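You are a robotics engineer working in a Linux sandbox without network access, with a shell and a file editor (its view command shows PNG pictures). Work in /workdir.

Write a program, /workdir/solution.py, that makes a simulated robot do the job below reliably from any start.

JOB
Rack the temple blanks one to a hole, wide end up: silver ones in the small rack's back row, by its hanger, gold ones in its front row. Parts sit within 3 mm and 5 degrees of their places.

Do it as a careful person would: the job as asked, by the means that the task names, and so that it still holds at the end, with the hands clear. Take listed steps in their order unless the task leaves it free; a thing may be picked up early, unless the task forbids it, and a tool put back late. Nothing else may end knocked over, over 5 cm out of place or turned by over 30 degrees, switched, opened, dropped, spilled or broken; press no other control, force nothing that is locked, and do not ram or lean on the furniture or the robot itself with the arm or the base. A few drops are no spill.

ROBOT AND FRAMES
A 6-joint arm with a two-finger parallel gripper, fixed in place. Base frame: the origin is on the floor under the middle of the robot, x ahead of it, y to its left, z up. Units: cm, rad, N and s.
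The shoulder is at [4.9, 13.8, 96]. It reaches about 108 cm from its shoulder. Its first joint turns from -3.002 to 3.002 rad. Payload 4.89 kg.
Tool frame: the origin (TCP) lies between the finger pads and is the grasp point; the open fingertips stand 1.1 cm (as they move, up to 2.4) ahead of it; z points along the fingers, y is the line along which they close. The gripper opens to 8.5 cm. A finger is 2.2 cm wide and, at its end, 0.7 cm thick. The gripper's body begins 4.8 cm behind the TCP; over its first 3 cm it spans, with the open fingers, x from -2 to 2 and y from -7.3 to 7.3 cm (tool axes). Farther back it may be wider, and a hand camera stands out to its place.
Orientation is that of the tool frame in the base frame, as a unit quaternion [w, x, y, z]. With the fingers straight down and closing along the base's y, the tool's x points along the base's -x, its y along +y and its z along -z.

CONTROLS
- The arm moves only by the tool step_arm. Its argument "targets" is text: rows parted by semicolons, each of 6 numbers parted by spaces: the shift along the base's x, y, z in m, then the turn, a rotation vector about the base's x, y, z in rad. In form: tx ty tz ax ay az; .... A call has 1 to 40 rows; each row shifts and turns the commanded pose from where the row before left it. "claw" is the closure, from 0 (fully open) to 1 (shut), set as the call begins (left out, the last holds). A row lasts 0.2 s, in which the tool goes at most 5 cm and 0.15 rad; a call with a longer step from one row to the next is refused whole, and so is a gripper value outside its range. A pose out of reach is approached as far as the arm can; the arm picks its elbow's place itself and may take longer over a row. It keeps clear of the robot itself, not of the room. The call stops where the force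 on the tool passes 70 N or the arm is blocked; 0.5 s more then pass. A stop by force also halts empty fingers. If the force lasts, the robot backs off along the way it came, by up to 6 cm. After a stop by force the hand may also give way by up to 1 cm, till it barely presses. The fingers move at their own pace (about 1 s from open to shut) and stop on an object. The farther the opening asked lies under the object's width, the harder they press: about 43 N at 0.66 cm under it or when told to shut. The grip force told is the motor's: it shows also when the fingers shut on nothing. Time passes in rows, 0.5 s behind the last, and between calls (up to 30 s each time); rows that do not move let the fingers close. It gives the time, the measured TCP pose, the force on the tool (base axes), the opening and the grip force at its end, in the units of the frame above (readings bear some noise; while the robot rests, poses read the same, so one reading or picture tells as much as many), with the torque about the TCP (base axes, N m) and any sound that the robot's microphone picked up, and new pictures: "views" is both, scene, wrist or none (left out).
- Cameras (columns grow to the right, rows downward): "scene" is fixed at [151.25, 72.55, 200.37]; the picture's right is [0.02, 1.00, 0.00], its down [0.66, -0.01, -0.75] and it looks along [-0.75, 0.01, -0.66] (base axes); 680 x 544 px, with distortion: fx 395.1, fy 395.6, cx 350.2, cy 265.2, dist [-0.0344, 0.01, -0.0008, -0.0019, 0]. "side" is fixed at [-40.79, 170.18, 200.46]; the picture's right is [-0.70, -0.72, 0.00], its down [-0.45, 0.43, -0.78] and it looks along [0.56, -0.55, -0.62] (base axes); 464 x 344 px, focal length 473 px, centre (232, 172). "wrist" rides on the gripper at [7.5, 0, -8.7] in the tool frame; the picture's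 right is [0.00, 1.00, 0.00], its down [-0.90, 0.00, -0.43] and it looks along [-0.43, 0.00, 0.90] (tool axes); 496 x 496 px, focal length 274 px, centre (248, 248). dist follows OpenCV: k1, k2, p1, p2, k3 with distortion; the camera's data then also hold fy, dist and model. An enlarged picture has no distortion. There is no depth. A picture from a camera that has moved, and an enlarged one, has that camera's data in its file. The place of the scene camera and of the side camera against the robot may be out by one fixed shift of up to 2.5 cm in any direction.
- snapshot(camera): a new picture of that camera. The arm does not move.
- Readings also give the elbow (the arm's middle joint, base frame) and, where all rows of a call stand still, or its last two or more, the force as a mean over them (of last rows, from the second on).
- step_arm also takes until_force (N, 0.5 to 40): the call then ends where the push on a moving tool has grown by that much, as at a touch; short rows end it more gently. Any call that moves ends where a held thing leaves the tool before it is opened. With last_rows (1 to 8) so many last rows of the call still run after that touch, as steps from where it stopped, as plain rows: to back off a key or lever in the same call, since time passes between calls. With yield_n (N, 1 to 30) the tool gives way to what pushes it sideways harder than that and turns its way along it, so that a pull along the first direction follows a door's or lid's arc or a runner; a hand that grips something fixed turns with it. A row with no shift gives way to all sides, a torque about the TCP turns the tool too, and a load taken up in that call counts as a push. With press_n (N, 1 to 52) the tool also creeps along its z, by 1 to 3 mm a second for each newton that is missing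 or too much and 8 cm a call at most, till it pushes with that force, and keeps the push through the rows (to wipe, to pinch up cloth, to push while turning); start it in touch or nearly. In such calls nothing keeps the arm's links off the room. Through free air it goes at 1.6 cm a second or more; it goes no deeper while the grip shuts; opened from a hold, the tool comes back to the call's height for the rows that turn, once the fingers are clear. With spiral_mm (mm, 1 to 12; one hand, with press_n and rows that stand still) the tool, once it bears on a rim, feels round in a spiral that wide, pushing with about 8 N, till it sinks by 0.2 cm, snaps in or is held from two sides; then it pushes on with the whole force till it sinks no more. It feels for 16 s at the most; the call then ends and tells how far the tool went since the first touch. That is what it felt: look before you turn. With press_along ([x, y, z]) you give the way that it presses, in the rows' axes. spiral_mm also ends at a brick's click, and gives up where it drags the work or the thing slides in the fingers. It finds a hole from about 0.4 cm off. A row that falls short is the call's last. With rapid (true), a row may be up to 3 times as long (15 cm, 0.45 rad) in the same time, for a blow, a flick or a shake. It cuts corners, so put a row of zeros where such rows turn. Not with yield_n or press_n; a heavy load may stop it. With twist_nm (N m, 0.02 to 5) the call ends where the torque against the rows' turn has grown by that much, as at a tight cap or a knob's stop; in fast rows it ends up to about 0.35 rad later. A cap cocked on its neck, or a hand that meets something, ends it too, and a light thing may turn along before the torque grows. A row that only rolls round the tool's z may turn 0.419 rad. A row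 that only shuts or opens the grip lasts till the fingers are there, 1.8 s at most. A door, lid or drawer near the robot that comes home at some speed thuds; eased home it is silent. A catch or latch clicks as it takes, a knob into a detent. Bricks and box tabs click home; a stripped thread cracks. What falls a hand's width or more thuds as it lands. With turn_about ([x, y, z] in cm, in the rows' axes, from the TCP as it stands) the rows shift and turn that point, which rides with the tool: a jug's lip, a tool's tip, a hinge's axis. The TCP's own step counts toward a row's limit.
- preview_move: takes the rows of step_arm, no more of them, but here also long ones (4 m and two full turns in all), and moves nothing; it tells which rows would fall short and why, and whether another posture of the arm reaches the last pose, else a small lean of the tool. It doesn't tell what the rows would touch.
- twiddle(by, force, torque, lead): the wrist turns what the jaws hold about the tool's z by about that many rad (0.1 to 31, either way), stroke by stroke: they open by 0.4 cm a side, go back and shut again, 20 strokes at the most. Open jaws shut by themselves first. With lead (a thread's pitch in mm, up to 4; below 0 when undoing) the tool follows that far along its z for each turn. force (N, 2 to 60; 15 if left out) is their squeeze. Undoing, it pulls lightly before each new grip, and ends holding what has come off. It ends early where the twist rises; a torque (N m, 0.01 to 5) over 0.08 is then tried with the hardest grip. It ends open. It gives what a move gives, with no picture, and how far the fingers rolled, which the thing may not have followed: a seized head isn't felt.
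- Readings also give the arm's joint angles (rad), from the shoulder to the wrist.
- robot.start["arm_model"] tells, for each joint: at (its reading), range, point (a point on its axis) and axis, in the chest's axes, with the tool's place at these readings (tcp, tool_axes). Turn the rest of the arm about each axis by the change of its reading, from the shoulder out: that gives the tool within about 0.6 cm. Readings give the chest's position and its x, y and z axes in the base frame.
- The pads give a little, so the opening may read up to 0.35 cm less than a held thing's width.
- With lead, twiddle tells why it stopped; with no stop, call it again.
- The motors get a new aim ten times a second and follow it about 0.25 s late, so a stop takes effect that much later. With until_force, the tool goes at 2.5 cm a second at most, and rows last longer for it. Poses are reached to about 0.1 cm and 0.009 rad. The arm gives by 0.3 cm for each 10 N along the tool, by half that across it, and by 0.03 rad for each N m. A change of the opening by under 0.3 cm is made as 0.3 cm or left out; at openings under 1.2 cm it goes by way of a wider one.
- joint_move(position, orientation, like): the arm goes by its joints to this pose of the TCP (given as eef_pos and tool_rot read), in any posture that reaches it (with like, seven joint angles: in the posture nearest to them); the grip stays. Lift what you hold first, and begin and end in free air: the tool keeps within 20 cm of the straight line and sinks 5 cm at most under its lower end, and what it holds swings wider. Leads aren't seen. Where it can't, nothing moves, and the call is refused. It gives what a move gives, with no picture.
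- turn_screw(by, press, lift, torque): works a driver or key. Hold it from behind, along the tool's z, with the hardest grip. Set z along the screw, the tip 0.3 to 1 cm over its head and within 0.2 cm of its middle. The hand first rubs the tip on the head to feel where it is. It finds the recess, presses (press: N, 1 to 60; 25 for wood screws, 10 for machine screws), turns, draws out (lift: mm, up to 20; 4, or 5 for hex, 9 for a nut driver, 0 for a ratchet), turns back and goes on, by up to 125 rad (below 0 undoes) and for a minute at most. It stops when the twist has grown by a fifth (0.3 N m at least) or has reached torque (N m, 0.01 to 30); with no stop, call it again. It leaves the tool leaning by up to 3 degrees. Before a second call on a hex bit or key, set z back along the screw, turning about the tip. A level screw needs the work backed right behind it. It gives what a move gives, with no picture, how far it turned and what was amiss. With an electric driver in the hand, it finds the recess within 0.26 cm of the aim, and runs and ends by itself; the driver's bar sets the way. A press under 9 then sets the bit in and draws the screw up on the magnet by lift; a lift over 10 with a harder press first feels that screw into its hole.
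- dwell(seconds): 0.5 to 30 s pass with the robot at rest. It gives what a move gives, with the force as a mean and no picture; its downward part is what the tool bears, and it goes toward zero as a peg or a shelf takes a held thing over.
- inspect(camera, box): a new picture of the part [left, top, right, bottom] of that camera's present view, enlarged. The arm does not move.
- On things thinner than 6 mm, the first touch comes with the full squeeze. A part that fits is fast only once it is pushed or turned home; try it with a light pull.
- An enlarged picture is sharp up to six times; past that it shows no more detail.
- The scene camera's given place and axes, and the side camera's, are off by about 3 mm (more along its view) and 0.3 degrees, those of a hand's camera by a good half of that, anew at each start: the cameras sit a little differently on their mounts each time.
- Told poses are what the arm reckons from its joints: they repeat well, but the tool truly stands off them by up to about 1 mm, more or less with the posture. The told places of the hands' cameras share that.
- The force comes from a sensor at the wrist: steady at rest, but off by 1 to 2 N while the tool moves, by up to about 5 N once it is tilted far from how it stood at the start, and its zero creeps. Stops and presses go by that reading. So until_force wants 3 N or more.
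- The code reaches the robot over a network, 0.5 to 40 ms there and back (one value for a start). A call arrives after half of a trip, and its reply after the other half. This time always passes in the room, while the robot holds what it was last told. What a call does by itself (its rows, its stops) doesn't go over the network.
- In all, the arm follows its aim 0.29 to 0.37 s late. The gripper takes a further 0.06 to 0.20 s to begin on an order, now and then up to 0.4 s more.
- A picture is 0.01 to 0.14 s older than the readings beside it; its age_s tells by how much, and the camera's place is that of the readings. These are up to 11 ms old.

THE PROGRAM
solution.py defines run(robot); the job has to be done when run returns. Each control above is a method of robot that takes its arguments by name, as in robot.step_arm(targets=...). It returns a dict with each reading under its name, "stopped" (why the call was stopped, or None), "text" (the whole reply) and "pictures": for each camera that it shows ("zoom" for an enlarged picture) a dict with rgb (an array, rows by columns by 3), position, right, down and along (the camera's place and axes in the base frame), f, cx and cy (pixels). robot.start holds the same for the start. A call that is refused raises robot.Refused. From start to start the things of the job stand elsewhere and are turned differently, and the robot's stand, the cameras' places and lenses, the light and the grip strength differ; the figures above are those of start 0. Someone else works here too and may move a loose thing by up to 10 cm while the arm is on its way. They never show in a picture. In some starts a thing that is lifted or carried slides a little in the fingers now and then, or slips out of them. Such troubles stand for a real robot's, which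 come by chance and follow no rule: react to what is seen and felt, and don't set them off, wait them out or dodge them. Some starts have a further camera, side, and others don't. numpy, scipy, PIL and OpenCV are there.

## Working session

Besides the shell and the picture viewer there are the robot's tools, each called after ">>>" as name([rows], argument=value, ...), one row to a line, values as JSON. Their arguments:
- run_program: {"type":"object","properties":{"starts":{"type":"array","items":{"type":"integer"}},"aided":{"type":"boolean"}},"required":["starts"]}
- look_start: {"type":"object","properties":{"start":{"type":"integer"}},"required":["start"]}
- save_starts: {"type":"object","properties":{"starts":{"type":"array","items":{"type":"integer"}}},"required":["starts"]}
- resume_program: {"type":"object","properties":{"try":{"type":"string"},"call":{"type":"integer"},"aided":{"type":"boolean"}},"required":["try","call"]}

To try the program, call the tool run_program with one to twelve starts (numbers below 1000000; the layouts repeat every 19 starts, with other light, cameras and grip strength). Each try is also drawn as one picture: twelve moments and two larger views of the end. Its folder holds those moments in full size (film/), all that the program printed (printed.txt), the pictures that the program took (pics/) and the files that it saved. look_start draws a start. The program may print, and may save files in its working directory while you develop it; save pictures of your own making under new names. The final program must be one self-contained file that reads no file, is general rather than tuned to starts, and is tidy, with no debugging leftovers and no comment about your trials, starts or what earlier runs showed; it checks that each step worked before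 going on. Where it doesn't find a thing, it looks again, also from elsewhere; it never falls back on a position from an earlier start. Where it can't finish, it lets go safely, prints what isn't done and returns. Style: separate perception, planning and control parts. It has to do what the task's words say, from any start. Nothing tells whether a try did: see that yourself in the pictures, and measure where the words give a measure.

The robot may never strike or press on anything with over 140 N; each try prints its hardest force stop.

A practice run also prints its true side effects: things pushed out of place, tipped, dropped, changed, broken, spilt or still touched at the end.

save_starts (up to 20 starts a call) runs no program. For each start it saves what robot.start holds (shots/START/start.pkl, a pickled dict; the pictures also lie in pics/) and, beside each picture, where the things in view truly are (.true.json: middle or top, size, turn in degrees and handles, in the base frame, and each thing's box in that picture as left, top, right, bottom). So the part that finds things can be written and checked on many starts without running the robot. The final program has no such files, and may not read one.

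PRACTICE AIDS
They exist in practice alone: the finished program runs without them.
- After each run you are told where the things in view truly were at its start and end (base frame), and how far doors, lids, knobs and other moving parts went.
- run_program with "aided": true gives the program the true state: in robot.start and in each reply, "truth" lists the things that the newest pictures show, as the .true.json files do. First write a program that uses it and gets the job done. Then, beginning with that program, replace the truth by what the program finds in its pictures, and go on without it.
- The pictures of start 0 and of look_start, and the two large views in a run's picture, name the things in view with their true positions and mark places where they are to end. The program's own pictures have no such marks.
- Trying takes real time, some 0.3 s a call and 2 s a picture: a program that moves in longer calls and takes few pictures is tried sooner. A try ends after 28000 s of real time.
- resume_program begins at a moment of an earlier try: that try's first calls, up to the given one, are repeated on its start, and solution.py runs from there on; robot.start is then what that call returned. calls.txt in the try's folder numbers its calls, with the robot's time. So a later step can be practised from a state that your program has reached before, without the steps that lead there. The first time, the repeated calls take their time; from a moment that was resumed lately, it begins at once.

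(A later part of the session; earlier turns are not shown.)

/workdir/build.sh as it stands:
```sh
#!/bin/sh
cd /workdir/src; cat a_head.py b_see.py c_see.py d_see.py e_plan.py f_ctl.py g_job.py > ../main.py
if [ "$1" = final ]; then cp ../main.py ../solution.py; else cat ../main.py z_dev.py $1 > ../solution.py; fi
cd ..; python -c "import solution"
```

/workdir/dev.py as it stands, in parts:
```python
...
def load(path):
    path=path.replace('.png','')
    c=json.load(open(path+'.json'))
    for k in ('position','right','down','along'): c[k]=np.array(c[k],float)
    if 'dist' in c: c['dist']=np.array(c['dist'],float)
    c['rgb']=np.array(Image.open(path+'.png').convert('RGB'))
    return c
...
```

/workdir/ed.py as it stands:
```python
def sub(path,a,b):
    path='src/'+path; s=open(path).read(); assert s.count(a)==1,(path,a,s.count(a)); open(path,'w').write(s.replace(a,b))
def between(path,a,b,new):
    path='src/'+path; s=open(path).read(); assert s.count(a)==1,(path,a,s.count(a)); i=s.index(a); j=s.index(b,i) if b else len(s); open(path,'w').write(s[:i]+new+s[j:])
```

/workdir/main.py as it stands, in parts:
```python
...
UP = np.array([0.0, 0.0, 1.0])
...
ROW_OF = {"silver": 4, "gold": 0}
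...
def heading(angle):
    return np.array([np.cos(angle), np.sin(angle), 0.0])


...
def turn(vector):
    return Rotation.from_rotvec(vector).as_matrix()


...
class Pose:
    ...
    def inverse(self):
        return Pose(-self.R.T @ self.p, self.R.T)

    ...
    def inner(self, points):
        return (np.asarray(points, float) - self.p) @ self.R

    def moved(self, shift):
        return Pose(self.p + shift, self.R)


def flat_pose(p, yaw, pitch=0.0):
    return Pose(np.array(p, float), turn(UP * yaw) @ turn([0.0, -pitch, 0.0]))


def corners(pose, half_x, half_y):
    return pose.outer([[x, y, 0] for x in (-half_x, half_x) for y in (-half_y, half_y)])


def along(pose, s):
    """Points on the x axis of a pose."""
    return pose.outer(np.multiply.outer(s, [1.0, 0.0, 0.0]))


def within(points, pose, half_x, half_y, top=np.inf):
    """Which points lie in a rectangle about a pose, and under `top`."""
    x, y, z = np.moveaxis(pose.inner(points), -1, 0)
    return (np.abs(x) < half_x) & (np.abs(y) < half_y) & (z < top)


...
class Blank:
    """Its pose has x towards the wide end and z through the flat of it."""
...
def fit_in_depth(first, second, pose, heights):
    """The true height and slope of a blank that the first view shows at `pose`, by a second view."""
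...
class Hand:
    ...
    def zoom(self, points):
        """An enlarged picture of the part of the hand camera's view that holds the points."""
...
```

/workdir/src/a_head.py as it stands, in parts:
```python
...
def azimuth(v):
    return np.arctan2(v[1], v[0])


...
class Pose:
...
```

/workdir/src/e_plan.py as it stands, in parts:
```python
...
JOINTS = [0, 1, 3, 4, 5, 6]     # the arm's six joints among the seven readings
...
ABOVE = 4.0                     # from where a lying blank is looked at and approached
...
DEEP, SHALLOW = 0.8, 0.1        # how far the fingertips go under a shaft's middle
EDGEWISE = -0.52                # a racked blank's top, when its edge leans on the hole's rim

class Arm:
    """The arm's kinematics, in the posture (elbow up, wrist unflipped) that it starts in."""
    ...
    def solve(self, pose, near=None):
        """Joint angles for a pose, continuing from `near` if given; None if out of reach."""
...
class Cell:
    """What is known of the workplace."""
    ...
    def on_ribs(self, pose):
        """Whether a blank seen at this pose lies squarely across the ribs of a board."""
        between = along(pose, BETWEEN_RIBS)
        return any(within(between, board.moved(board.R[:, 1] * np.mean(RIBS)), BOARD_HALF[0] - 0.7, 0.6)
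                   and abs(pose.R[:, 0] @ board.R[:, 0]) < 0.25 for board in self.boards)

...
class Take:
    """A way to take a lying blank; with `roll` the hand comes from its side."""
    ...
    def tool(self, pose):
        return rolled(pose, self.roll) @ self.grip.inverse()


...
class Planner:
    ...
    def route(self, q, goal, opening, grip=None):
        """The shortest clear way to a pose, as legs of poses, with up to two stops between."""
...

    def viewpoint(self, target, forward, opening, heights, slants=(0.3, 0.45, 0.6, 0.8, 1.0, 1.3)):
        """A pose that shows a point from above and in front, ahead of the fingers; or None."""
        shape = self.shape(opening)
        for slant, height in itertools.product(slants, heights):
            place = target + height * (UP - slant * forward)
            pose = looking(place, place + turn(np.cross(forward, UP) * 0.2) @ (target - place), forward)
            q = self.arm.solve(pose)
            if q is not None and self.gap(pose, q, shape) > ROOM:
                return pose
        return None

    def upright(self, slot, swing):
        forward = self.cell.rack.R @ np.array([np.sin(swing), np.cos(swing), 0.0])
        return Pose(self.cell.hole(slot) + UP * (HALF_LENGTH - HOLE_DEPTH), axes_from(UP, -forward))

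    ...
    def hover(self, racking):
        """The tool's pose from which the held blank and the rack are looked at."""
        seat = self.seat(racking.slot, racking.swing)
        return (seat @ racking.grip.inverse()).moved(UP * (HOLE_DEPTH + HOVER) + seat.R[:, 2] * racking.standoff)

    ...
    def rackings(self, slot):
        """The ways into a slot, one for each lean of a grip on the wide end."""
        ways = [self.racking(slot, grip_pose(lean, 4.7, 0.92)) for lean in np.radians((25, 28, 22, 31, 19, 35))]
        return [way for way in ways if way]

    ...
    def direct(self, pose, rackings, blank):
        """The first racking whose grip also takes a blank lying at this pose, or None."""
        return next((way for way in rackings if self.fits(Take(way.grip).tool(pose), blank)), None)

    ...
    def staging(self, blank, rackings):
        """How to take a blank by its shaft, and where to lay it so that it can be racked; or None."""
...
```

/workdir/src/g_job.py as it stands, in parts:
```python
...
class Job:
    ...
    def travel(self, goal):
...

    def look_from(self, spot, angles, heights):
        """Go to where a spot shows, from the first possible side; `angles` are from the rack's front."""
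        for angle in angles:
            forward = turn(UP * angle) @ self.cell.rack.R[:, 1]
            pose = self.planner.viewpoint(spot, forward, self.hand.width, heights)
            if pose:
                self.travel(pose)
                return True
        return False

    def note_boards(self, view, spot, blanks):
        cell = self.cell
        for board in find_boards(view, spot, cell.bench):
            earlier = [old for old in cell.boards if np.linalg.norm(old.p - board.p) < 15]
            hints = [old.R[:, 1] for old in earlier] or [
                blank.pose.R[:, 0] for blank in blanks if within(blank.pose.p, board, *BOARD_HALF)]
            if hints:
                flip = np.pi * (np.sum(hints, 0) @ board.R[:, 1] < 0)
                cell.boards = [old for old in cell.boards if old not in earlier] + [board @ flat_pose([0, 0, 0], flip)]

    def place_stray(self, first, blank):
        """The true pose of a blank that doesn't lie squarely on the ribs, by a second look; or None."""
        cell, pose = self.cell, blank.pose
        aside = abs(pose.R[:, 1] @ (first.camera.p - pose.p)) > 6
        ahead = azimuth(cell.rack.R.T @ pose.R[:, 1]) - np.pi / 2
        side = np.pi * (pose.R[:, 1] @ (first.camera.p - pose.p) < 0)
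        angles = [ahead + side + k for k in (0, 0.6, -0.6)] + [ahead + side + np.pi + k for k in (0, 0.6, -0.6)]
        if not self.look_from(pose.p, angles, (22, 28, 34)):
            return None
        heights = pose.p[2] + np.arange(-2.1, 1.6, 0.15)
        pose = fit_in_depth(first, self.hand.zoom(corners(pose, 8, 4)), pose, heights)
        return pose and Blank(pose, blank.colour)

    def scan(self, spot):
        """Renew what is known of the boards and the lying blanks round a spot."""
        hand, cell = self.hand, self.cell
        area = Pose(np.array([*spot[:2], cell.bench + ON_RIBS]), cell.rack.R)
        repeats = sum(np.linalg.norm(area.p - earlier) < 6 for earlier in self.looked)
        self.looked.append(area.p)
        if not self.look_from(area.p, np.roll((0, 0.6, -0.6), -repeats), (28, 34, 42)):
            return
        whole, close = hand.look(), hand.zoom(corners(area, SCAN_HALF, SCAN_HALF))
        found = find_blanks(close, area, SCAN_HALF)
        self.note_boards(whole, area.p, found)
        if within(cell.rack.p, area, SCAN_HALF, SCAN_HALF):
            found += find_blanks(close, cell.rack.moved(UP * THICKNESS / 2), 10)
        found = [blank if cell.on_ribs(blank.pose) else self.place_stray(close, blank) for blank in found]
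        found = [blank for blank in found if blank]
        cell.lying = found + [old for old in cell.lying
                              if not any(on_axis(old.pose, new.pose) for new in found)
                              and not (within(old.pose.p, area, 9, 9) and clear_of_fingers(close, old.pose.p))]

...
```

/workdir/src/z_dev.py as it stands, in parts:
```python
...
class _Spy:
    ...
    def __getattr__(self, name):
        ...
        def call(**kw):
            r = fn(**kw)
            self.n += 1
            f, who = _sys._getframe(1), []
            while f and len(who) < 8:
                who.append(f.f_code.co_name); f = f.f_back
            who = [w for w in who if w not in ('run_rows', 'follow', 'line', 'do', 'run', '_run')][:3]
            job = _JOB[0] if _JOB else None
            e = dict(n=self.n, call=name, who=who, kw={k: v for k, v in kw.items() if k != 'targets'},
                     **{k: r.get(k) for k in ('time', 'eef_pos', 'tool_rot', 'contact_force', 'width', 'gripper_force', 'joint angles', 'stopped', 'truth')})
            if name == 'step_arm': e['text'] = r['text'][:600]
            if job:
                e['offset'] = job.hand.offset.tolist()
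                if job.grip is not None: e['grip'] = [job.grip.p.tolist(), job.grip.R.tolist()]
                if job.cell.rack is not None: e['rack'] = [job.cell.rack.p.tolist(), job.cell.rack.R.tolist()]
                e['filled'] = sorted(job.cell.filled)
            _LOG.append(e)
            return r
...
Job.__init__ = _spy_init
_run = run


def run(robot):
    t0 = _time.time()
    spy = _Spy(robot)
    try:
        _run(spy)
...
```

```bash
cd /workdir && python - <<'E'
from ed import *
G='g_job.py'
between(G,'    def look_from','    def note_boards','''    def look_from(self, spot, angle, heights, slants=SLANTS):
        """Go to where a spot shows from a side, at `angle` from the rack's front. False if out of reach."""
        forward = turn(UP * angle) @ self.cell.rack.R[:, 1]
        pose = self.planner.viewpoint(spot, forward, self.hand.width, heights, slants)
        if pose:
            self.travel(pose)
        return bool(pose)

''')
between(G,'        cell, pose = self.cell, blank.pose\n','    def scan(','''        pose = blank.pose
        across, sight = self.cell.rack.R.T @ pose.R[:, 1], first.camera.p - pose.p
        for angle in (0, 0.5, -0.5, 1, -1, 1.5, -1.5, 2, -2):
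            parallax = np.multiply(SLANTS, heading(angle + np.pi / 2) @ across) + sight @ pose.R[:, 1] / sight[2]
            if self.look_from(pose.p, angle, (22, 28, 34), np.compress(np.abs(parallax[:4]) > 0.35, SLANTS[:4])):
                heights = pose.p[2] + np.arange(-2.1, 1.6, 0.15)
                pose = fit_in_depth(first, self.hand.zoom(corners(pose, 8, 4)), pose, heights)
                return pose and Blank(pose, blank.colour)
        return None

''')
sub(G,'''        if not self.look_from(area.p, np.roll((0, 0.6, -0.6), -repeats), (28, 34, 42)):''','''        if not any(self.look_from(area.p, angle, (28, 34, 42)) for angle in np.roll((0, 0.6, -0.6), -repeats)):''')
sub('e_plan.py','slants=(0.3, 0.45, 0.6, 0.8, 1.0, 1.3)','slants=SLANTS')
sub('e_plan.py',"EDGEWISE = -0.52 ","SLANTS = (0.3, 0.45, 0.6, 0.8, 1.0, 1.3)    # of a look from above: its reach over its height\nEDGEWISE = -0.52 ")
E
./build.sh; cat > t_plan.py <<'E'
import sys,pickle,json,time
from main import *
np.set_printoptions(precision=2,suppress=True,linewidth=200)
def truth(s):
    T={}
    for cam in ('scene','side','wrist'):
        t=json.load(open(f'shots/{s}/pics/000_{cam}.true.json'))
        t=t if isinstance(t,list) else t.get('things',t)
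        for x in t:
            if 'centre' in x: T[(x['name'],tuple(x['centre']))]=x
    return list(T.values())
def world(s):
    st=pickle.load(open(f'shots/{s}/start.pkl','rb')); T=truth(s); cell=Cell()
    r=next(x for x in T if 'small' in x['name'])
    rack=flat_pose([*r['centre'][:2],83],np.radians(-45)); cell.rack=rack.moved(-0.7*rack.R[:,1])
    cell.lying=[Blank(flat_pose(x['centre'],np.radians(x['yaw']+90)),x['name'].split()[0]) for x in T if 'temple blank' in x['name']]
    for x in T:
        if 'ribbed board' in x['name']:
            b=flat_pose([*x['centre'][:2],76],np.radians(x['yaw'])); cell.boards.append(b)
    for i,bl in enumerate(cell.lying):
        b=min(cell.boards,key=lambda b:np.linalg.norm(b.p-bl.pose.p))
        assert b.R[:,1]@bl.pose.R[:,0]>0.9
    return st,cell,Planner(Arm(st),cell)
if __name__=='__main__':
  for s in map(int,sys.argv[1:]):
    st,cell,pl=world(s); out=''; t0=time.time(); q=np.array(st['joint angles'])[JOINTS]; n0=len(cell.lying); onr=sum(cell.on_ribs(b.pose) for b in cell.lying); expo=[]
    def go(goal,op,grip=None):
        global q,out
        way=goal and pl.route(q,goal,op,grip)
        if not way: out+='!'; 
        elif grip:
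            P=np.array([(p@grip).p for l in way for p in l]); expo.append([within(P,cell.rack,8,5).sum()*2,cell.rack.inner(P)[:,1].min()])
        if goal: q=pl.arm.solve(goal)
    for b in cell.boards:
        for a in (0,0.6,-0.6): out+='.' if pl.viewpoint(b.p+2*UP,turn(UP*a)@cell.rack.R[:,1],1.5,(28,34,42)) else 'v'
    for colour,row in ROW_OF.items():
        for k in range(6,-1,-1):
            slot=(row,k); rk=pl.rackings(slot); out+=' '
            for it in range(2):
                bl=sorted((b for b in cell.lying if b.colour==colour),key=lambda b:np.linalg.norm(b.pose.p))
                d=next(((b,w) for b in bl if (w:=pl.direct(b.pose,rk,b))),None)
                if d: break
                d2=next(((b,w) for b in bl if (w:=pl.staging(b,rk))),None)
                if not d2: out+='X'; break
                b,(take,place)=d2; out+='s'+('h' if take.shallow else '')+('r' if take.roll else '')
                go(take.tool(b.pose).moved(UP*ABOVE),1.5); cell.lying.remove(b); go((place@take.grip.inverse()).moved(UP*ABOVE),0.4,take.grip); cell.lying.append(Blank(place,colour))
            if d:
                b,w=d; go(Take(w.grip).tool(b.pose).moved(UP*ABOVE),1.5); cell.lying.remove(b); go(pl.hover(w),0.76,w.grip)
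                seat=pl.seat(slot,w.swing); cell.filled[slot]=w.swing; q=pl.arm.solve((seat@w.grip.inverse()).moved(seat.R[:,2]*4+UP),q)
                up=pl.upright(slot,w.swing); out+=str(len(rk))
                if q is None: out+='Q'; q=pl.arm.solve(pl.hover(w))
                go(pl.viewpoint(along(up,2.0),-up.R[:,2],1.35,(15,18),(1.1,0.9,1.4)),1.35)
    print(s,n0,onr,out,round(time.time()-t0),np.mean(expo,0),np.min(expo,0)[1].round(),flush=True)
E
(python t_plan.py 0 2 4 6 8 10 12 14 16 18 > p1.txt 2>&1 &  python t_plan.py 1 3 5 7 9 11 13 15 17 > p2.txt 2>&1; wait); cat p1.txt p2.txt
```

```text
Traceback (most recent call last):
  File "/workdir/t_plan.py", line 26, in <module>
    st,cell,pl=world(s); out=''; t0=time.time(); q=np.array(st['joint angles'])[JOINTS]; n0=len(cell.lying); onr=sum(cell.on_ribs(b.pose) for b in cell.lying); expo=[]
               ~~~~~^^^
  File "/workdir/t_plan.py", line 14, in world
    r=next(x for x in T if 'small' in x['name'])
StopIteration
Traceback (most recent call last):
  File "/workdir/t_plan.py", line 26, in <module>
    st,cell,pl=world(s); out=''; t0=time.time(); q=np.array(st['joint angles'])[JOINTS]; n0=len(cell.lying); onr=sum(cell.on_ribs(b.pose) for b in cell.lying); expo=[]
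               ~~~~~^^^
  File "/workdir/t_plan.py", line 14, in world
    r=next(x for x in T if 'small' in x['name'])
StopIteration
```

```bash
cd /workdir && python - <<'E'
from t_plan import *
for s in (0,1,7):
    print([ (x['name'],x['centre']) for x in truth(s) if 'blank' not in x['name']])
import glob
for f in sorted(glob.glob('shots/0/pics/*true*')): print(f, open(f).read()[:300])
E
grep -n "rack" old/../t_ov.py | head -5; ls shots/0 shots/0/pics
```

```text
[]
[]
[('small coating rack', [60.6, 50.7, 91.2]), ('ribbed board', [69.8, 27.3, 77.0])]
shots/0/pics/000_scene.true.json {"time_s": 0.0, "things": [{"name": "silver temple blank", "centre": [55.6, 71.5, 78.1], "size": [0.8, 0.3, 10.4], "yaw": -74.0, "tilt": 90, "foot_top_z": [77.9, 78.2], "box": [340, 328, 349, 349]}, {"name": "gold temple blank", "centre": [56.2, 68.6, 78.1], "size": [0.8, 0.3, 10.4], "yaw": -70.0, "
shots/0/pics/000_side.true.json {"time_s": 0.0, "things": [{"name": "silver temple blank", "centre": [55.6, 71.5, 78.1], "size": [0.8, 0.3, 10.4], "yaw": -74.0, "tilt": 90, "foot_top_z": [77.9, 78.2], "box": [229, 191, 253, 201]}, {"name": "gold temple blank", "centre": [56.2, 68.6, 78.1], "size": [0.8, 0.3, 10.4], "yaw": -70.0, "
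shots/0/pics/000_wrist.true.json {"time_s": 0.0, "things": [{"name": "silver temple blank", "centre": [55.6, 71.5, 78.1], "size": [0.8, 0.3, 10.4], "yaw": -74.0, "tilt": 90, "foot_top_z": [77.9, 78.2]}, {"name": "gold temple blank", "centre": [56.2, 68.6, 78.1], "size": [0.8, 0.3, 10.4], "yaw": -70.0, "tilt": 90, "foot_top_z": [77.
7:rack=flat_pose([60.1,50.2,83],-np.pi/4)
13:        r2=match_holes(v,rack,4,[0.],10); sh=r2.p-rack.p; print(sh)
20:    for pl in (HANGER,BRACES): cv2.polylines(im,[v.project(rack.outer(pl)+sh).astype(np.int32)],False,(0,255,0),1)
shots/0:
pics
start.pkl

shots/0/pics:
000_scene.json
000_scene.png
000_scene.true.json
000_side.json
000_side.png
000_side.true.json
000_wrist.json
000_wrist.png
000_wrist.true.json
```

```bash
cd /workdir && python - <<'E'
s=open('t_plan.py').read()
i=s.index("    r=next("); j=s.index("    return st,cell")
s=s[:i]+'''    cell.lying=[Blank(flat_pose(x['centre'],np.radians(x['yaw']+90)),x['name'].split()[0]) for x in T if 'temple blank' in x['name']]
    R=turn(UP*np.radians(-45)); cell.lying.sort(key=lambda b:b.pose.p@R[:,0])
    for g in (cell.lying[:7],cell.lying[7:]):
        p=np.mean([b.pose.p for b in g],0); a=azimuth(np.mean([b.pose.R[:,0] for b in g],0))
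        cell.boards.append(flat_pose([*(p-0.25*heading(a))[:2],76],a-np.pi/2))
    p=np.mean([b.p for b in cell.boards],0)+5*R[:,1]
    for f in glob.glob('runs/*/log.json'):
        if int(f.split('start')[1].split('/')[0])%19==s:
            r=[e['rack'] for e in json.load(open(f))['log'] if 'rack' in e]
            if r: p=np.array(r[0][0]); break
    cell.rack=Pose(np.array([*p[:2],83.]),R)
'''+s[j:]
open('t_plan.py','w').write(s.replace('import sys,','import glob,sys,'))
E
export OMP_NUM_THREADS=1; (python t_plan.py 0 2 4 6 8 10 12 14 16 18 > p1.txt 2>&1 &  python t_plan.py 1 3 5 7 9 11 13 15 17 > p2.txt 2>&1; wait); cat p1.txt p2.txt
```

```text
0 14 14 ...... 6 6 s6 s6 s6 s6 s6 s6 s6 s6 s6 s6 s6 s6 13 [ 1.   -8.99] -14.0
2 14 14 ...... 6 6 6 6 6 s6 s6 6 6 6 6 6 s6 s6 6 [  1.44 -10.48] -13.0
4 11 5 ...... s6 s6 s6 s6 s6 s6 X s6 s6 s6 s6 s6 X X 27 [ 1.36 -8.75] -12.0
6 14 14 ...... 6 6 6 6 6 6 s6 6 6 6 6 6 s6 s6 6 [ 1.53 -8.97] -14.0
8 14 14 ...... s6 s6 s6 s6 s6 s6 s6 s6 s6 s6 s6 s6 s6 s6 20 [ 1.21 -8.49] -15.0
10 14 14 ...... 6 6 6 6 s6 s6 s6 6 6 6 s6 s6 s6 s6 9 [ 1.43 -7.43] -15.0
12 14 14 ...... 6 6 6 6 6 6 s6 6 6 6 6 6 6 s6 4 [ 2.   -9.88] -13.0
14 14 14 ...... 6 6 6 6 6 s6 s6 6 6 6 6 6 s6 s6 6 [ 2.   -8.74] -14.0
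16 14 14 ...... 6 6 6 6 6 6 6 6 6 6 6 6 6 6 4 [  2.14 -10.4 ] -14.0
18 14 14 ...... 6 6 6 6 6 6 6 6 6 6 6 6 s6 s6 6 [  1.88 -10.27] -16.0
1 14 14 ...... s6 s6 s6 s6 s6 s6 s6 s6 s6 s6 sr6 s6 s6 s6 17 [ 1.21 -7.05] -11.0
3 14 14 ...... 6 s6 s6 s6 s6 s6 s6 6 6 s6 sr6 s6 s6 s6 18 [ 1.28 -9.12] -14.0
5 14 14 ...... s6 s6 s6 s6 s6 s6 s6 s6 s6 s6 s6 s6 s6 s6 21 [ 1.07 -8.63] -13.0
7 14 14 ...... 6 6 6 6 6 s6 s6 6 6 6 6 6 6 6 4 [ 1.88 -8.74] -12.0
9 14 14 ...... 6 6 6 6 6 6 s6 6 6 6 6 s6 s6 s6 5 [ 1.67 -9.37] -14.0
11 11 6 ...... s6 s6 s6 s6 s6 s6 X s6 s6 s6 s6 s6 X X 22 [ 1.36 -8.87] -14.0
13 14 14 ...... 6 6 6 6 s6 s6 s6 6 6 6 sr6 s6 s6 s6 7 [ 1.43 -8.46] -14.0
15 14 14 ...... 6 6 6 6 6 6 6 6 6 6 6 6 s6 s6 5 [  1.62 -10.31] -13.0
17 14 14 ...... 6 s6 s6 s6 s6 s6 s6 s6 s6 s6 s6 s6 s6 s6 17 [ 1.19 -8.75] -15.0
```

```bash
cd /workdir && python - <<'E'
from ed import *
sub('z_dev.py',"e['filled'] = sorted(job.cell.filled)","e['filled'] = [[*k, v] for k, v in job.cell.filled.items()]\n                if name != 'step_arm': e['lying'] = [[b.colour, b.pose.p.tolist(), b.pose.R[:, 0].tolist()] for b in job.cell.lying]; e['boards'] = [[b.p.tolist(), b.R.tolist()] for b in job.cell.boards]")
sub('z_dev.py',"'do', 'run', '_run')][:3]","'do', 'run', '_run', '<genexpr>')][:3]")
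sub('z_dev.py',"_run = run\n","""_run = run
_print = print


def print(*a):
    _print(len(_LOG), *a)
""")
E
./build.sh
```

```text
(no output)
```

>>> run_program(starts=[19,23,24,26,27,28,29,30,31,32,34,37], aided=true)

```text
start 19: the program ran to its end; ended at 1190 s after 609 calls; force stops 0; side effects: none; picture: runs/011_start19/film.png
truly, at the start (base frame, cm): silver temple blank middle [55.6, 71.5, 78.1], turned -74.0 degrees; gold temple blank middle [56.2, 68.6, 78.1], turned -70.0 degrees; gold temple blank middle [57.3, 65.3, 78.1], turned -74.0 degrees; silver temple blank middle [58.4, 62.5, 78.1], turned -72.0 degrees; gold temple blank middle [59.1, 59.4, 78.1], turned -72.0 degrees; silver temple blank middle [60.4, 56.2, 78.1], turned -74.0 degrees; silver temple blank middle [61.2, 53.5, 78.1], turned -70.0 degrees; gold temple blank middle [81.5, 31.1, 78.1], turned -32.0 degrees; silver temple blank middle [84.2, 28.9, 78.1], turned -35.0 degrees; gold temple blank middle [86.8, 27.2, 78.1], turned -34.0 degrees; silver temple blank middle [89.6, 25.7, 78.1], turned -33.0 degrees; silver temple blank middle [92.2, 23.5, 78.1], turned -35.0 degrees; gold temple blank middle [94.8, 22.1, 78.1], turned -32.0 degrees; gold temple blank middle [97.7, 20.1, 78.1], turned -35.0 degrees; small coating rack middle [78.3, 47.2, 91.2], turned -45.0 degrees
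truly, at the end (base frame, cm): silver temple blank middle [78.2, 49.8, 83.2], turned -95.0 degrees; gold temple blank middle [75.5, 44.7, 83.2], turned -100.0 degrees; gold temple blank middle [77.7, 42.5, 83.2], turned -99.0 degrees; silver temple blank middle [80.5, 47.5, 83.2], turned -95.0 degrees; gold temple blank middle [78.9, 41.3, 83.2], turned -100.0 degrees; silver temple blank middle [81.7, 46.4, 83.2], turned -87.0 degrees; silver temple blank middle [82.9, 45.3, 83.2], turned -87.0 degrees; gold temple blank middle [76.6, 43.6, 83.2], turned -100.0 degrees; silver temple blank middle [79.4, 48.6, 83.2], turned -95.0 degrees; gold temple blank middle [74.3, 45.8, 83.2], turned -100.0 degrees; silver temple blank middle [77.1, 50.9, 83.2], turned -95.0 degrees; silver temple blank middle [76.4, 52.2, 83.1], turned -100.0 degrees; gold temple blank middle [73.2, 47.0, 83.2], turned -100.0 degrees; gold temple blank middle [72.1, 48.1, 83.2], turned -99.0 degrees; small coating rack middle [78.3, 47.2, 91.2], turned -45.0 degrees; ribbed board middle [58.3, 62.4, 77.0], turned -72.0 degrees
119 Setback: a blank has turned in the fingers.
132 Setback: a blank has turned in the fingers.
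145 Setback: a blank has turned in the fingers.
182 Setback: a blank has turned in the fingers.
195 Setback: a blank has turned in the fingers.
208 Setback: a blank has turned in the fingers.
221 Setback: a blank has turned in the fingers.
234 Setback: a blank has turned in the fingers.
247 Setback: a blank has turned in the fingers.
260 Setback: a blank has turned in the fingers.
273 Setback: a blank has turned in the fingers.
286 Setback: a blank has turned in the fingers.
323 Setback: a blank has turned in the fingers.
336 Setback: a blank has turned in the fingers.
374 Setback: a blank has turned in the fingers.
387 Setback: a blank has turned in the fingers.
400 Setback: a blank has turned in the fingers.
413 Setback: a blank has turned in the fingers.
426 Setback: a blank has turned in the fingers.
609 The silver row is full.
609 The gold row is full.
609 calls 609 sim None real 1473

start 23: the program ran to its end; ended at 1474 s after 728 calls; force stops 0; side effects: none; picture: runs/011_start23/film.png
truly, at the start (base frame, cm): silver temple blank middle [44.1, 83.2, 78.1], turned -69.0 degrees; gold temple blank middle [44.9, 80.4, 78.1], turned -65.0 degrees; gold temple blank middle [46.3, 77.2, 78.1], turned -69.0 degrees; silver temple blank middle [47.7, 74.5, 78.1], turned -67.0 degrees; gold temple blank middle [48.6, 71.4, 78.1], turned -67.0 degrees; silver temple blank middle [50.2, 68.4, 78.1], turned -69.0 degrees; silver temple blank middle [51.2, 65.7, 78.1], turned -65.0 degrees; gold temple blank middle [72.2, 42.4, 78.1], turned -49.0 degrees; silver temple blank middle [74.2, 39.5, 78.1], turned -52.0 degrees; gold temple blank middle [76.2, 37.2, 78.1], turned -51.0 degrees; silver temple blank middle [78.3, 34.8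, 78.1], turned -50.0 degrees; silver temple blank middle [80.2, 32.0, 78.1], turned -53.0 degrees; gold temple blank middle [82.2, 29.9, 78.1], turned -49.0 degrees; gold temple blank middle [84.4, 27.1, 78.1], turned -53.0 degrees
truly, at the end (base frame, cm): silver temple blank middle [65.4, 62.5, 83.2], turned -95.0 degrees; gold temple blank middle [61.4, 58.6, 83.2], turned -100.0 degrees; gold temple blank middle [62.6, 57.4, 83.2], turned -100.0 degrees; silver temple blank middle [66.5, 61.4, 83.2], turned -95.0 degrees; gold temple blank middle [66.0, 54.1, 83.2], turned -100.0 degrees; silver temple blank middle [69.9, 58.0, 83.2], turned -95.0 degrees; silver temple blank middle [72.1, 55.7, 83.2], turned -95.0 degrees; gold temple blank middle [68.2, 51.8, 83.2], turned -100.0 degrees; silver temple blank middle [71.0, 56.8, 83.2], turned -95.0 degrees; gold temple blank middle [67.1, 52.9, 83.2], turned -100.0 degrees; silver temple blank middle [68.7, 59.1, 83.2], turned -95.0 degrees; silver temple blank middle [67.6, 60.2, 83.2], turned -95.0 degrees; gold temple blank middle [64.8, 55.2, 83.2], turned -100.0 degrees; gold temple blank middle [63.7, 56.3, 83.2], turned -100.0 degrees; small coating rack middle [67.7, 57.7, 91.2], turned -45.0 degrees; ribbed board middle [47.5, 74.4, 77.0], turned -67.0 degrees
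105 Setback: a blank has turned in the fingers.
118 Setback: a blank has turned in the fingers.
178 Setback: a blank has turned in the fingers.
191 Setback: a blank has turned in the fingers.
204 Setback: a blank has turned in the fingers.
217 Setback: a blank has turned in the fingers.
230 Setback: a blank has turned in the fingers.
243 Setback: a blank has turned in the fingers.
256 Setback: a blank has turned in the fingers.
269 Setback: a blank has turned in the fingers.
282 Setback: a blank has turned in the fingers.
295 Setback: a blank has turned in the fingers.
308 Setback: a blank has turned in the fingers.
321 Setback: a blank has turned in the fingers.
359 Setback: a blank has turned in the fingers.
372 Setback: a blank has turned in the fingers.
385 Setback: a blank has turned in the fingers.
398 Setback: a blank has turned in the fingers.
411 Setback: a blank has turned in the fingers.
424 Setback: a blank has turned in the fingers.
437 Setback: a blank has turned in the fingers.
450 Setback: a blank has turned in the fingers.
463 Setback: a blank has turned in the fingers.
476 Setback: a blank has turned in the fingers.
489 Setback: a blank has turned in the fingers.
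500 Setback: a blank has turned in the fingers.
513 Setback: a blank has turned in the fingers.
550 Setback: a blank has turned in the fingers.
556 Setback: a blank is not where it was.
728 The silver row is full.
728 The gold row is full.
728 calls 728 sim None real 1730

start 24: the program ran to its end; ended at 1456 s after 543 calls; force stops 0; side effects: none; picture: runs/011_start24/film.png
truly, at the start (base frame, cm): silver temple blank middle [47.4, 74.7, 78.1], turned -58.0 degrees; gold temple blank middle [48.7, 72.2, 78.1], turned -54.0 degrees; gold temple blank middle [50.8, 69.3, 78.1], turned -58.0 degrees; silver temple blank middle [52.6, 66.9, 78.1], turned -56.0 degrees; gold temple blank middle [54.1, 64.1, 78.1], turned -56.0 degrees; silver temple blank middle [56.2, 61.4, 78.1], turned -58.0 degrees; silver temple blank middle [57.8, 59.0, 78.1], turned -54.0 degrees; gold temple blank middle [77.4, 39.6, 78.1], turned -46.0 degrees; silver temple blank middle [79.5, 36.8, 78.1], turned -49.0 degrees; gold temple blank middle [81.6, 34.6, 78.1], turned -48.0 degrees; silver temple blank middle [83.8, 32.4, 78.1], turned -47.0 degrees; silver temple blank middle [85.9, 29.6, 78.1], turned -50.0 degrees; gold temple blank middle [88.0, 27.7, 78.1], turned -46.0 degrees; gold temple blank middle [90.3, 25.0, 78.1], turned -50.0 degrees
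truly, at the end (base frame, cm): silver temple blank middle [66.3, 56.5, 88.2], turned -4.0 degrees; silver temple blank middle [66.3, 56.0, 83.2], turned -94.0 degrees; gold temple blank middle [77.4, 39.6, 78.1], turned -46.0 degrees; silver temple blank middle [75.8, 52.3, 83.2], turned -94.0 degrees; gold temple blank middle [81.5, 34.7, 78.1], turned -50.0 degrees; silver temple blank middle [74.6, 53.4, 83.2], turned -94.0 degrees; silver temple blank middle [73.5, 54.6, 83.2], turned -95.0 degrees; gold temple blank middle [88.0, 27.7, 78.1], turned -46.0 degrees; gold temple blank middle [90.3, 25.0, 78.1], turned -50.0 degrees; small coating rack middle [71.2, 54.3, 91.2], turned -45.0 degrees; ribbed board middle [52.5, 66.8, 77.0], turned -56.0 degrees; ribbed board middle [83.8, 32.2, 77.0], turned -48.0 degrees; stained cotton rag middle [88.9, 76.7, 76.3], its own corners [[64.5, 73.8, 76.7], [90.3, 53.9, 76.4], [111.3, 78.8, 76.5], [85.4, 98.9, 76.3]], 100% lying open; sponge middle [99.0, 52.3, 77.6]
50 Setback: a blank has turned in the fingers.
87 Setback: a blank has turned in the fingers.
100 Setback: a blank has turned in the fingers.
135 Setback: a blank is not as it seemed.
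137 Setback: a blank is not where it was.
165 Setback: a blank has turned in the fingers.
176 Setback: a blank has turned in the fingers.
187 Setback: a blank has turned in the fingers.
198 Setback: a blank has turned in the fingers.
209 Setback: a blank has turned in the fingers.
220 Setback: a blank has turned in the fingers.
231 Setback: a blank has turned in the fingers.
242 Setback: a blank has turned in the fingers.
253 Setback: a blank has turned in the fingers.
264 Setback: a blank has turned in the fingers.
275 Setback: a blank has turned in the fingers.
286 Setback: a blank has turned in the fingers.
297 Setback: a blank has turned in the fingers.
308 Setback: a blank has turned in the fingers.
319 Setback: a blank has turned in the fingers.
330 Setback: a blank has turned in the fingers.
341 Setback: a blank has turned in the fingers.
352 Setback: a blank has turned in the fingers.
363 Setback: a blank has turned in the fingers.
374 Setback: a blank has turned in the fingers.
385 Setback: a blank has turned in the fingers.
396 Setback: a blank has turned in the fingers.
407 Setback: a blank has turned in the fingers.
418 Setback: a blank has turned in the fingers.
429 Setback: a blank has turned in the fingers.
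440 Setback: a blank has turned in the fingers.
451 Setback: a blank has turned in the fingers.
462 Setback: a blank has turned in the fingers.
473 Setback: a blank has turned in the fingers.
484 Setback: a blank has turned in the fingers.
495 Setback: a blank has turned in the fingers.
506 Setback: a blank has turned in the fingers.
517 Setback: a blank has turned in the fingers.
528 Setback: a blank has turned in the fingers.
539 Setback: a blank has turned in the fingers.
543 Not done: 4 holes of the silver row are empty.
543 Not done: 7 holes of the gold row are empty.
543 calls 543 sim 1456.0 real 1702

start 26: the program ran to its end; ended at 1056 s after 588 calls; force stops 0; side effects: none; picture: runs/011_start26/film.png
truly, at the start (base frame, cm): silver temple blank middle [32.3, 66.5, 78.1], turned -28.0 degrees; gold temple blank middle [34.7, 64.9, 78.1], turned -25.0 degrees; gold temple blank middle [37.8, 63.4, 78.1], turned -28.0 degrees; silver temple blank middle [40.6, 62.2, 78.1], turned -26.0 degrees; gold temple blank middle [43.3, 60.5, 78.1], turned -26.0 degrees; silver temple blank middle [46.5, 59.2, 78.1], turned -28.0 degrees; silver temple blank middle [49.1, 57.9, 78.1], turned -25.0 degrees; gold temple blank middle [64.7, 35.7, 78.1], turned -56.0 degrees; silver temple blank middle [66.3, 32.6, 78.1], turned -59.0 degrees; gold temple blank middle [68.0, 30.0, 78.1], turned -57.0 degrees; silver temple blank middle [69.9, 27.5, 78.1], turned -57.0 degrees; silver temple blank middle [71.4, 24.4, 78.1], turned -59.0 degrees; gold temple blank middle [73.2, 22.1, 78.1], turned -56.0 degrees; gold temple blank middle [75.0, 19.1, 78.1], turned -59.0 degrees; ribbed board middle [69.8, 27.3, 77.0], turned -58.0 degrees
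truly, at the end (base frame, cm): silver temple blank middle [65.5, 48.9, 83.2], turned -96.0 degrees; silver temple blank middle [62.9, 51.1, 83.2], turned -95.0 degrees; gold temple blank middle [64.7, 35.7, 78.1], turned -56.0 degrees; silver temple blank middle [64.0, 49.9, 83.2], turned -95.0 degrees; gold temple blank middle [69.4, 28.9, 78.1], turned -23.0 degrees; silver temple blank middle [61.7, 52.2, 83.2], turned -96.0 degrees; silver temple blank middle [60.6, 53.3, 83.2], turned -95.0 degrees; gold temple blank middle [73.2, 22.1, 78.1], turned -56.0 degrees; gold temple blank middle [75.0, 19.1, 78.1], turned -59.0 degrees; small coating rack middle [60.6, 50.8, 91.2], turned -45.0 degrees; ribbed board middle [40.6, 62.1, 77.0], turned -27.0 degrees; stained cotton rag middle [78.3, 73.2, 76.3], its own corners [[53.8, 70.3, 76.7], [79.6, 50.4, 76.4], [100.6, 75.3, 76.5], [74.8, 95.4, 76.3]], 100% lying open; ribbed board middle [69.7, 27.3, 77.0], turned -58.0 degrees; sponge middle [88.4, 48.8, 77.6]
17 Setback: a blank has turned in the fingers.
30 Setback: a blank has turned in the fingers.
59 Setback: a blank has turned in the fingers.
72 Setback: a blank has turned in the fingers.
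114 Setback: a blank has turned in the fingers.
127 Setback: a blank has turned in the fingers.
140 Setback: a blank has turned in the fingers.
153 Setback: a blank has turned in the fingers.
166 Setback: a blank has turned in the fingers.
179 Setback: a blank has turned in the fingers.
192 Setback: a blank has turned in the fingers.
205 Setback: a blank has turned in the fingers.
218 Setback: a blank has turned in the fingers.
231 Setback: a blank has turned in the fingers.
244 Setback: a blank has turned in the fingers.
257 Setback: a blank has turned in the fingers.
270 Setback: a blank has turned in the fingers.
298 Setback: a blank has turned in the fingers.
311 Setback: a blank has turned in the fingers.
324 Setback: a blank has turned in the fingers.
337 Setback: a blank has turned in the fingers.
350 Setback: a blank has turned in the fingers.
363 Setback: a blank has turned in the fingers.
376 Setback: a blank has turned in the fingers.
389 Setback: a blank has turned in the fingers.
400 Setback: a blank has turned in the fingers.
415 Setback: a blank has turned in the fingers.
428 Setback: a blank has turned in the fingers.
441 Setback: a blank has turned in the fingers.
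454 Setback: a blank has turned in the fingers.
467 Setback: a blank has turned in the fingers.
480 Setback: a blank has turned in the fingers.
493 Setback: a blank has turned in the fingers.
506 Setback: a blank has turned in the fingers.
519 Setback: a blank has turned in the fingers.
532 Setback: a blank has turned in the fingers.
545 Setback: a blank has turned in the fingers.
558 Setback: a blank has turned in the fingers.
571 Setback: a blank has turned in the fingers.
584 Setback: a blank has turned in the fingers.
588 Not done: 3 holes of the silver row are empty.
588 Not done: 7 holes of the gold row are empty.
588 calls 588 sim 1056.5 real 1316

start 27: the program ran to its end; ended at 1144 s after 571 calls; force stops 0; side effects: none; picture: runs/011_start27/film.png
truly, at the start (base frame, cm): silver temple blank middle [47.5, 69.2, 78.1], turned -25.0 degrees; gold temple blank middle [50.0, 67.8, 78.1], turned -21.0 degrees; gold temple blank middle [53.3, 66.5, 78.1], turned -25.0 degrees; silver temple blank middle [56.1, 65.5, 78.1], turned -23.0 degrees; gold temple blank middle [58.9, 63.9, 78.1], turned -23.0 degrees; silver temple blank middle [62.2, 62.8, 78.1], turned -25.0 degrees; silver temple blank middle [64.8, 61.6, 78.1], turned -21.0 degrees; gold temple blank middle [81.2, 38.5, 78.1], turned -48.0 degrees; silver temple blank middle [83.2, 35.6, 78.1], turned -51.0 degrees; gold temple blank middle [85.3, 33.4, 78.1], turned -50.0 degrees; silver temple blank middle [87.4, 31.1, 78.1], turned -49.0 degrees; silver temple blank middle [89.4, 28.2, 78.1], turned -52.0 degrees; gold temple blank middle [91.4, 26.2, 78.1], turned -48.0 degrees; gold temple blank middle [93.7, 23.5, 78.1], turned -52.0 degrees
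truly, at the end (base frame, cm): silver temple blank middle [82.8, 52.3, 83.2], turned -95.0 degrees; silver temple blank middle [81.6, 53.5, 83.2], turned -95.0 degrees; silver temple blank middle [80.5, 54.6, 83.2], turned -95.0 degrees; gold temple blank middle [81.2, 38.5, 78.1], turned -48.0 degrees; silver temple blank middle [83.2, 35.6, 78.1], turned -51.0 degrees; gold temple blank middle [85.3, 33.4, 78.1], turned -50.0 degrees; silver temple blank middle [87.4, 31.1, 78.1], turned -49.0 degrees; silver temple blank middle [89.4, 28.2, 78.1], turned -52.0 degrees; gold temple blank middle [91.4, 26.2, 78.1], turned -48.0 degrees; gold temple blank middle [93.7, 23.5, 78.1], turned -52.0 degrees; small coating rack middle [78.3, 54.3, 91.2], turned -45.0 degrees; ribbed board middle [87.4, 30.9, 77.0], turned -50.0 degrees; ribbed board middle [56.2, 65.4, 77.0], turned -23.0 degrees; sponge middle [106.0, 52.4, 77.6]; stained cotton rag middle [96.0, 76.7, 76.3], its own corners [[71.5, 73.9, 76.7], [97.3, 53.9, 76.4], [118.3, 78.9, 76.5], [92.4, 98.9, 76.3]], 100% lying open; pen middle [118.8, 65.1, 76.5], turned 30.0 degrees
16 Setback: a blank slipped out of the fingers.
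37 Setback: a blank has turned in the fingers.
50 Setback: a blank has turned in the fingers.
63 Setback: a blank has turned in the fingers.
73 Setback: a blank slipped out of the fingers.
109 Setback: a blank has turned in the fingers.
122 Setback: a blank has turned in the fingers.
135 Setback: a blank has turned in the fingers.
145 Setback: a blank slipped out of the fingers.
157 Setback: a blank has turned in the fingers.
170 Setback: a blank has turned in the fingers.
183 Setback: a blank has turned in the fingers.
196 Setback: a blank has turned in the fingers.
209 Setback: a blank has turned in the fingers.
222 Setback: a blank has turned in the fingers.
235 Setback: a blank has turned in the fingers.
248 Setback: a blank has turned in the fingers.
261 Setback: a blank has turned in the fingers.
274 Setback: a blank has turned in the fingers.
287 Setback: a blank has turned in the fingers.
322 Setback: a blank has turned in the fingers.
335 Setback: a blank has turned in the fingers.
348 Setback: a blank has turned in the fingers.
361 Setback: a blank has turned in the fingers.
374 Setback: a blank has turned in the fingers.
387 Setback: a blank has turned in the fingers.
400 Setback: a blank has turned in the fingers.
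413 Setback: a blank has turned in the fingers.
424 Setback: a blank has turned in the fingers.
437 Setback: a blank has turned in the fingers.
450 Setback: a blank has turned in the fingers.
463 Setback: a blank has turned in the fingers.
476 Setback: a blank has turned in the fingers.
489 Setback: a blank has turned in the fingers.
502 Setback: a blank has turned in the fingers.
515 Setback: a blank has turned in the fingers.
528 Setback: a blank has turned in the fingers.
541 Setback: a blank has turned in the fingers.
554 Setback: a blank has turned in the fingers.
567 Setback: a blank has turned in the fingers.
571 Not done: 5 holes of the silver row are empty.
571 Not done: 7 holes of the gold row are empty.
571 calls 571 sim 1144.4 real 1369

start 28: the program ran to its end; ended at 1135 s after 595 calls; force stops 0; side effects: none; picture: runs/011_start28/film.png
truly, at the start (base frame, cm): silver temple blank middle [38.6, 66.1, 78.1], turned -72.0 degrees; gold temple blank middle [39.2, 63.3, 78.1], turned -68.0 degrees; gold temple blank middle [40.5, 60.1, 78.1], turned -72.0 degrees; silver temple blank middle [41.7, 57.3, 78.1], turned -70.0 degrees; gold temple blank middle [42.4, 54.2, 78.1], turned -70.0 degrees; silver temple blank middle [43.9, 51.1, 78.1], turned -72.0 degrees; silver temple blank middle [44.8, 48.3, 78.1], turned -68.0 degrees; gold temple blank middle [69.1, 33.0, 78.1], turned -31.0 degrees; silver temple blank middle [71.8, 30.9, 78.1], turned -34.0 degrees; gold temple blank middle [74.4, 29.3, 78.1], turned -33.0 degrees; silver temple blank middle [77.2, 27.7, 78.1], turned -32.0 degrees; silver temple blank middle [79.9, 25.6, 78.1], turned -35.0 degrees; gold temple blank middle [82.4, 24.3, 78.1],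 turned -31.0 degrees; gold temple blank middle [85.4, 22.3, 78.1], turned -35.0 degrees
truly, at the end (base frame, cm): silver temple blank middle [66.4, 47.6, 83.2], turned -94.0 degrees; gold temple blank middle [39.2, 63.3, 78.1], turned -68.0 degrees; gold temple blank middle [40.5, 60.1, 78.1], turned -72.0 degrees; silver temple blank middle [48.8, 41.7, 76.1], turned -77.0 degrees; silver temple blank middle [67.5, 46.4, 83.2], turned -95.0 degrees; silver temple blank middle [68.8, 45.3, 83.2], turned -95.0 degrees; gold temple blank middle [69.0, 33.0, 78.1], turned -31.0 degrees; silver temple blank middle [65.3, 48.7, 83.2], turned -94.0 degrees; gold temple blank middle [74.5, 29.2, 78.1], turned -30.0 degrees; silver temple blank middle [64.1, 49.8, 83.2], turned -95.0 degrees; silver temple blank middle [79.9, 25.6, 78.1], turned -35.0 degrees; gold temple blank middle [82.4, 24.3, 78.1], turned -31.0 degrees; gold temple blank middle [85.4, 22.3, 78.1], turned -35.0 degrees; small coating rack middle [64.2, 47.2, 91.2], turned -45.0 degrees; ribbed board middle [41.6, 57.2, 77.0], turned -70.0 degrees; ribbed board middle [77.1, 27.6, 77.0], turned -33.0 degrees
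33 Setback: a blank has turned in the fingers.
44 Setback: a blank has turned in the fingers.
73 Setback: a blank slipped out of the fingers.
93 Setback: a blank has turned in the fingers.
121 Setback: a blank has turned in the fingers.
134 Setback: a blank has turned in the fingers.
147 Setback: a blank has turned in the fingers.
160 Setback: a blank has turned in the fingers.
173 Setback: a blank has turned in the fingers.
186 Setback: a blank has turned in the fingers.
199 Setback: a blank has turned in the fingers.
212 Setback: a blank has turned in the fingers.
225 Setback: a blank has turned in the fingers.
238 Setback: a blank has turned in the fingers.
251 Setback: a blank has turned in the fingers.
264 Setback: a blank has turned in the fingers.
277 Setback: a blank has turned in the fingers.
290 Setback: a blank has turned in the fingers.
303 Setback: a blank has turned in the fingers.
316 Setback: a blank has turned in the fingers.
329 Setback: a blank has turned in the fingers.
342 Setback: a blank has turned in the fingers.
355 Setback: a blank has turned in the fingers.
368 Setback: a blank has turned in the fingers.
381 Setback: a blank has turned in the fingers.
394 Setback: a blank has turned in the fingers.
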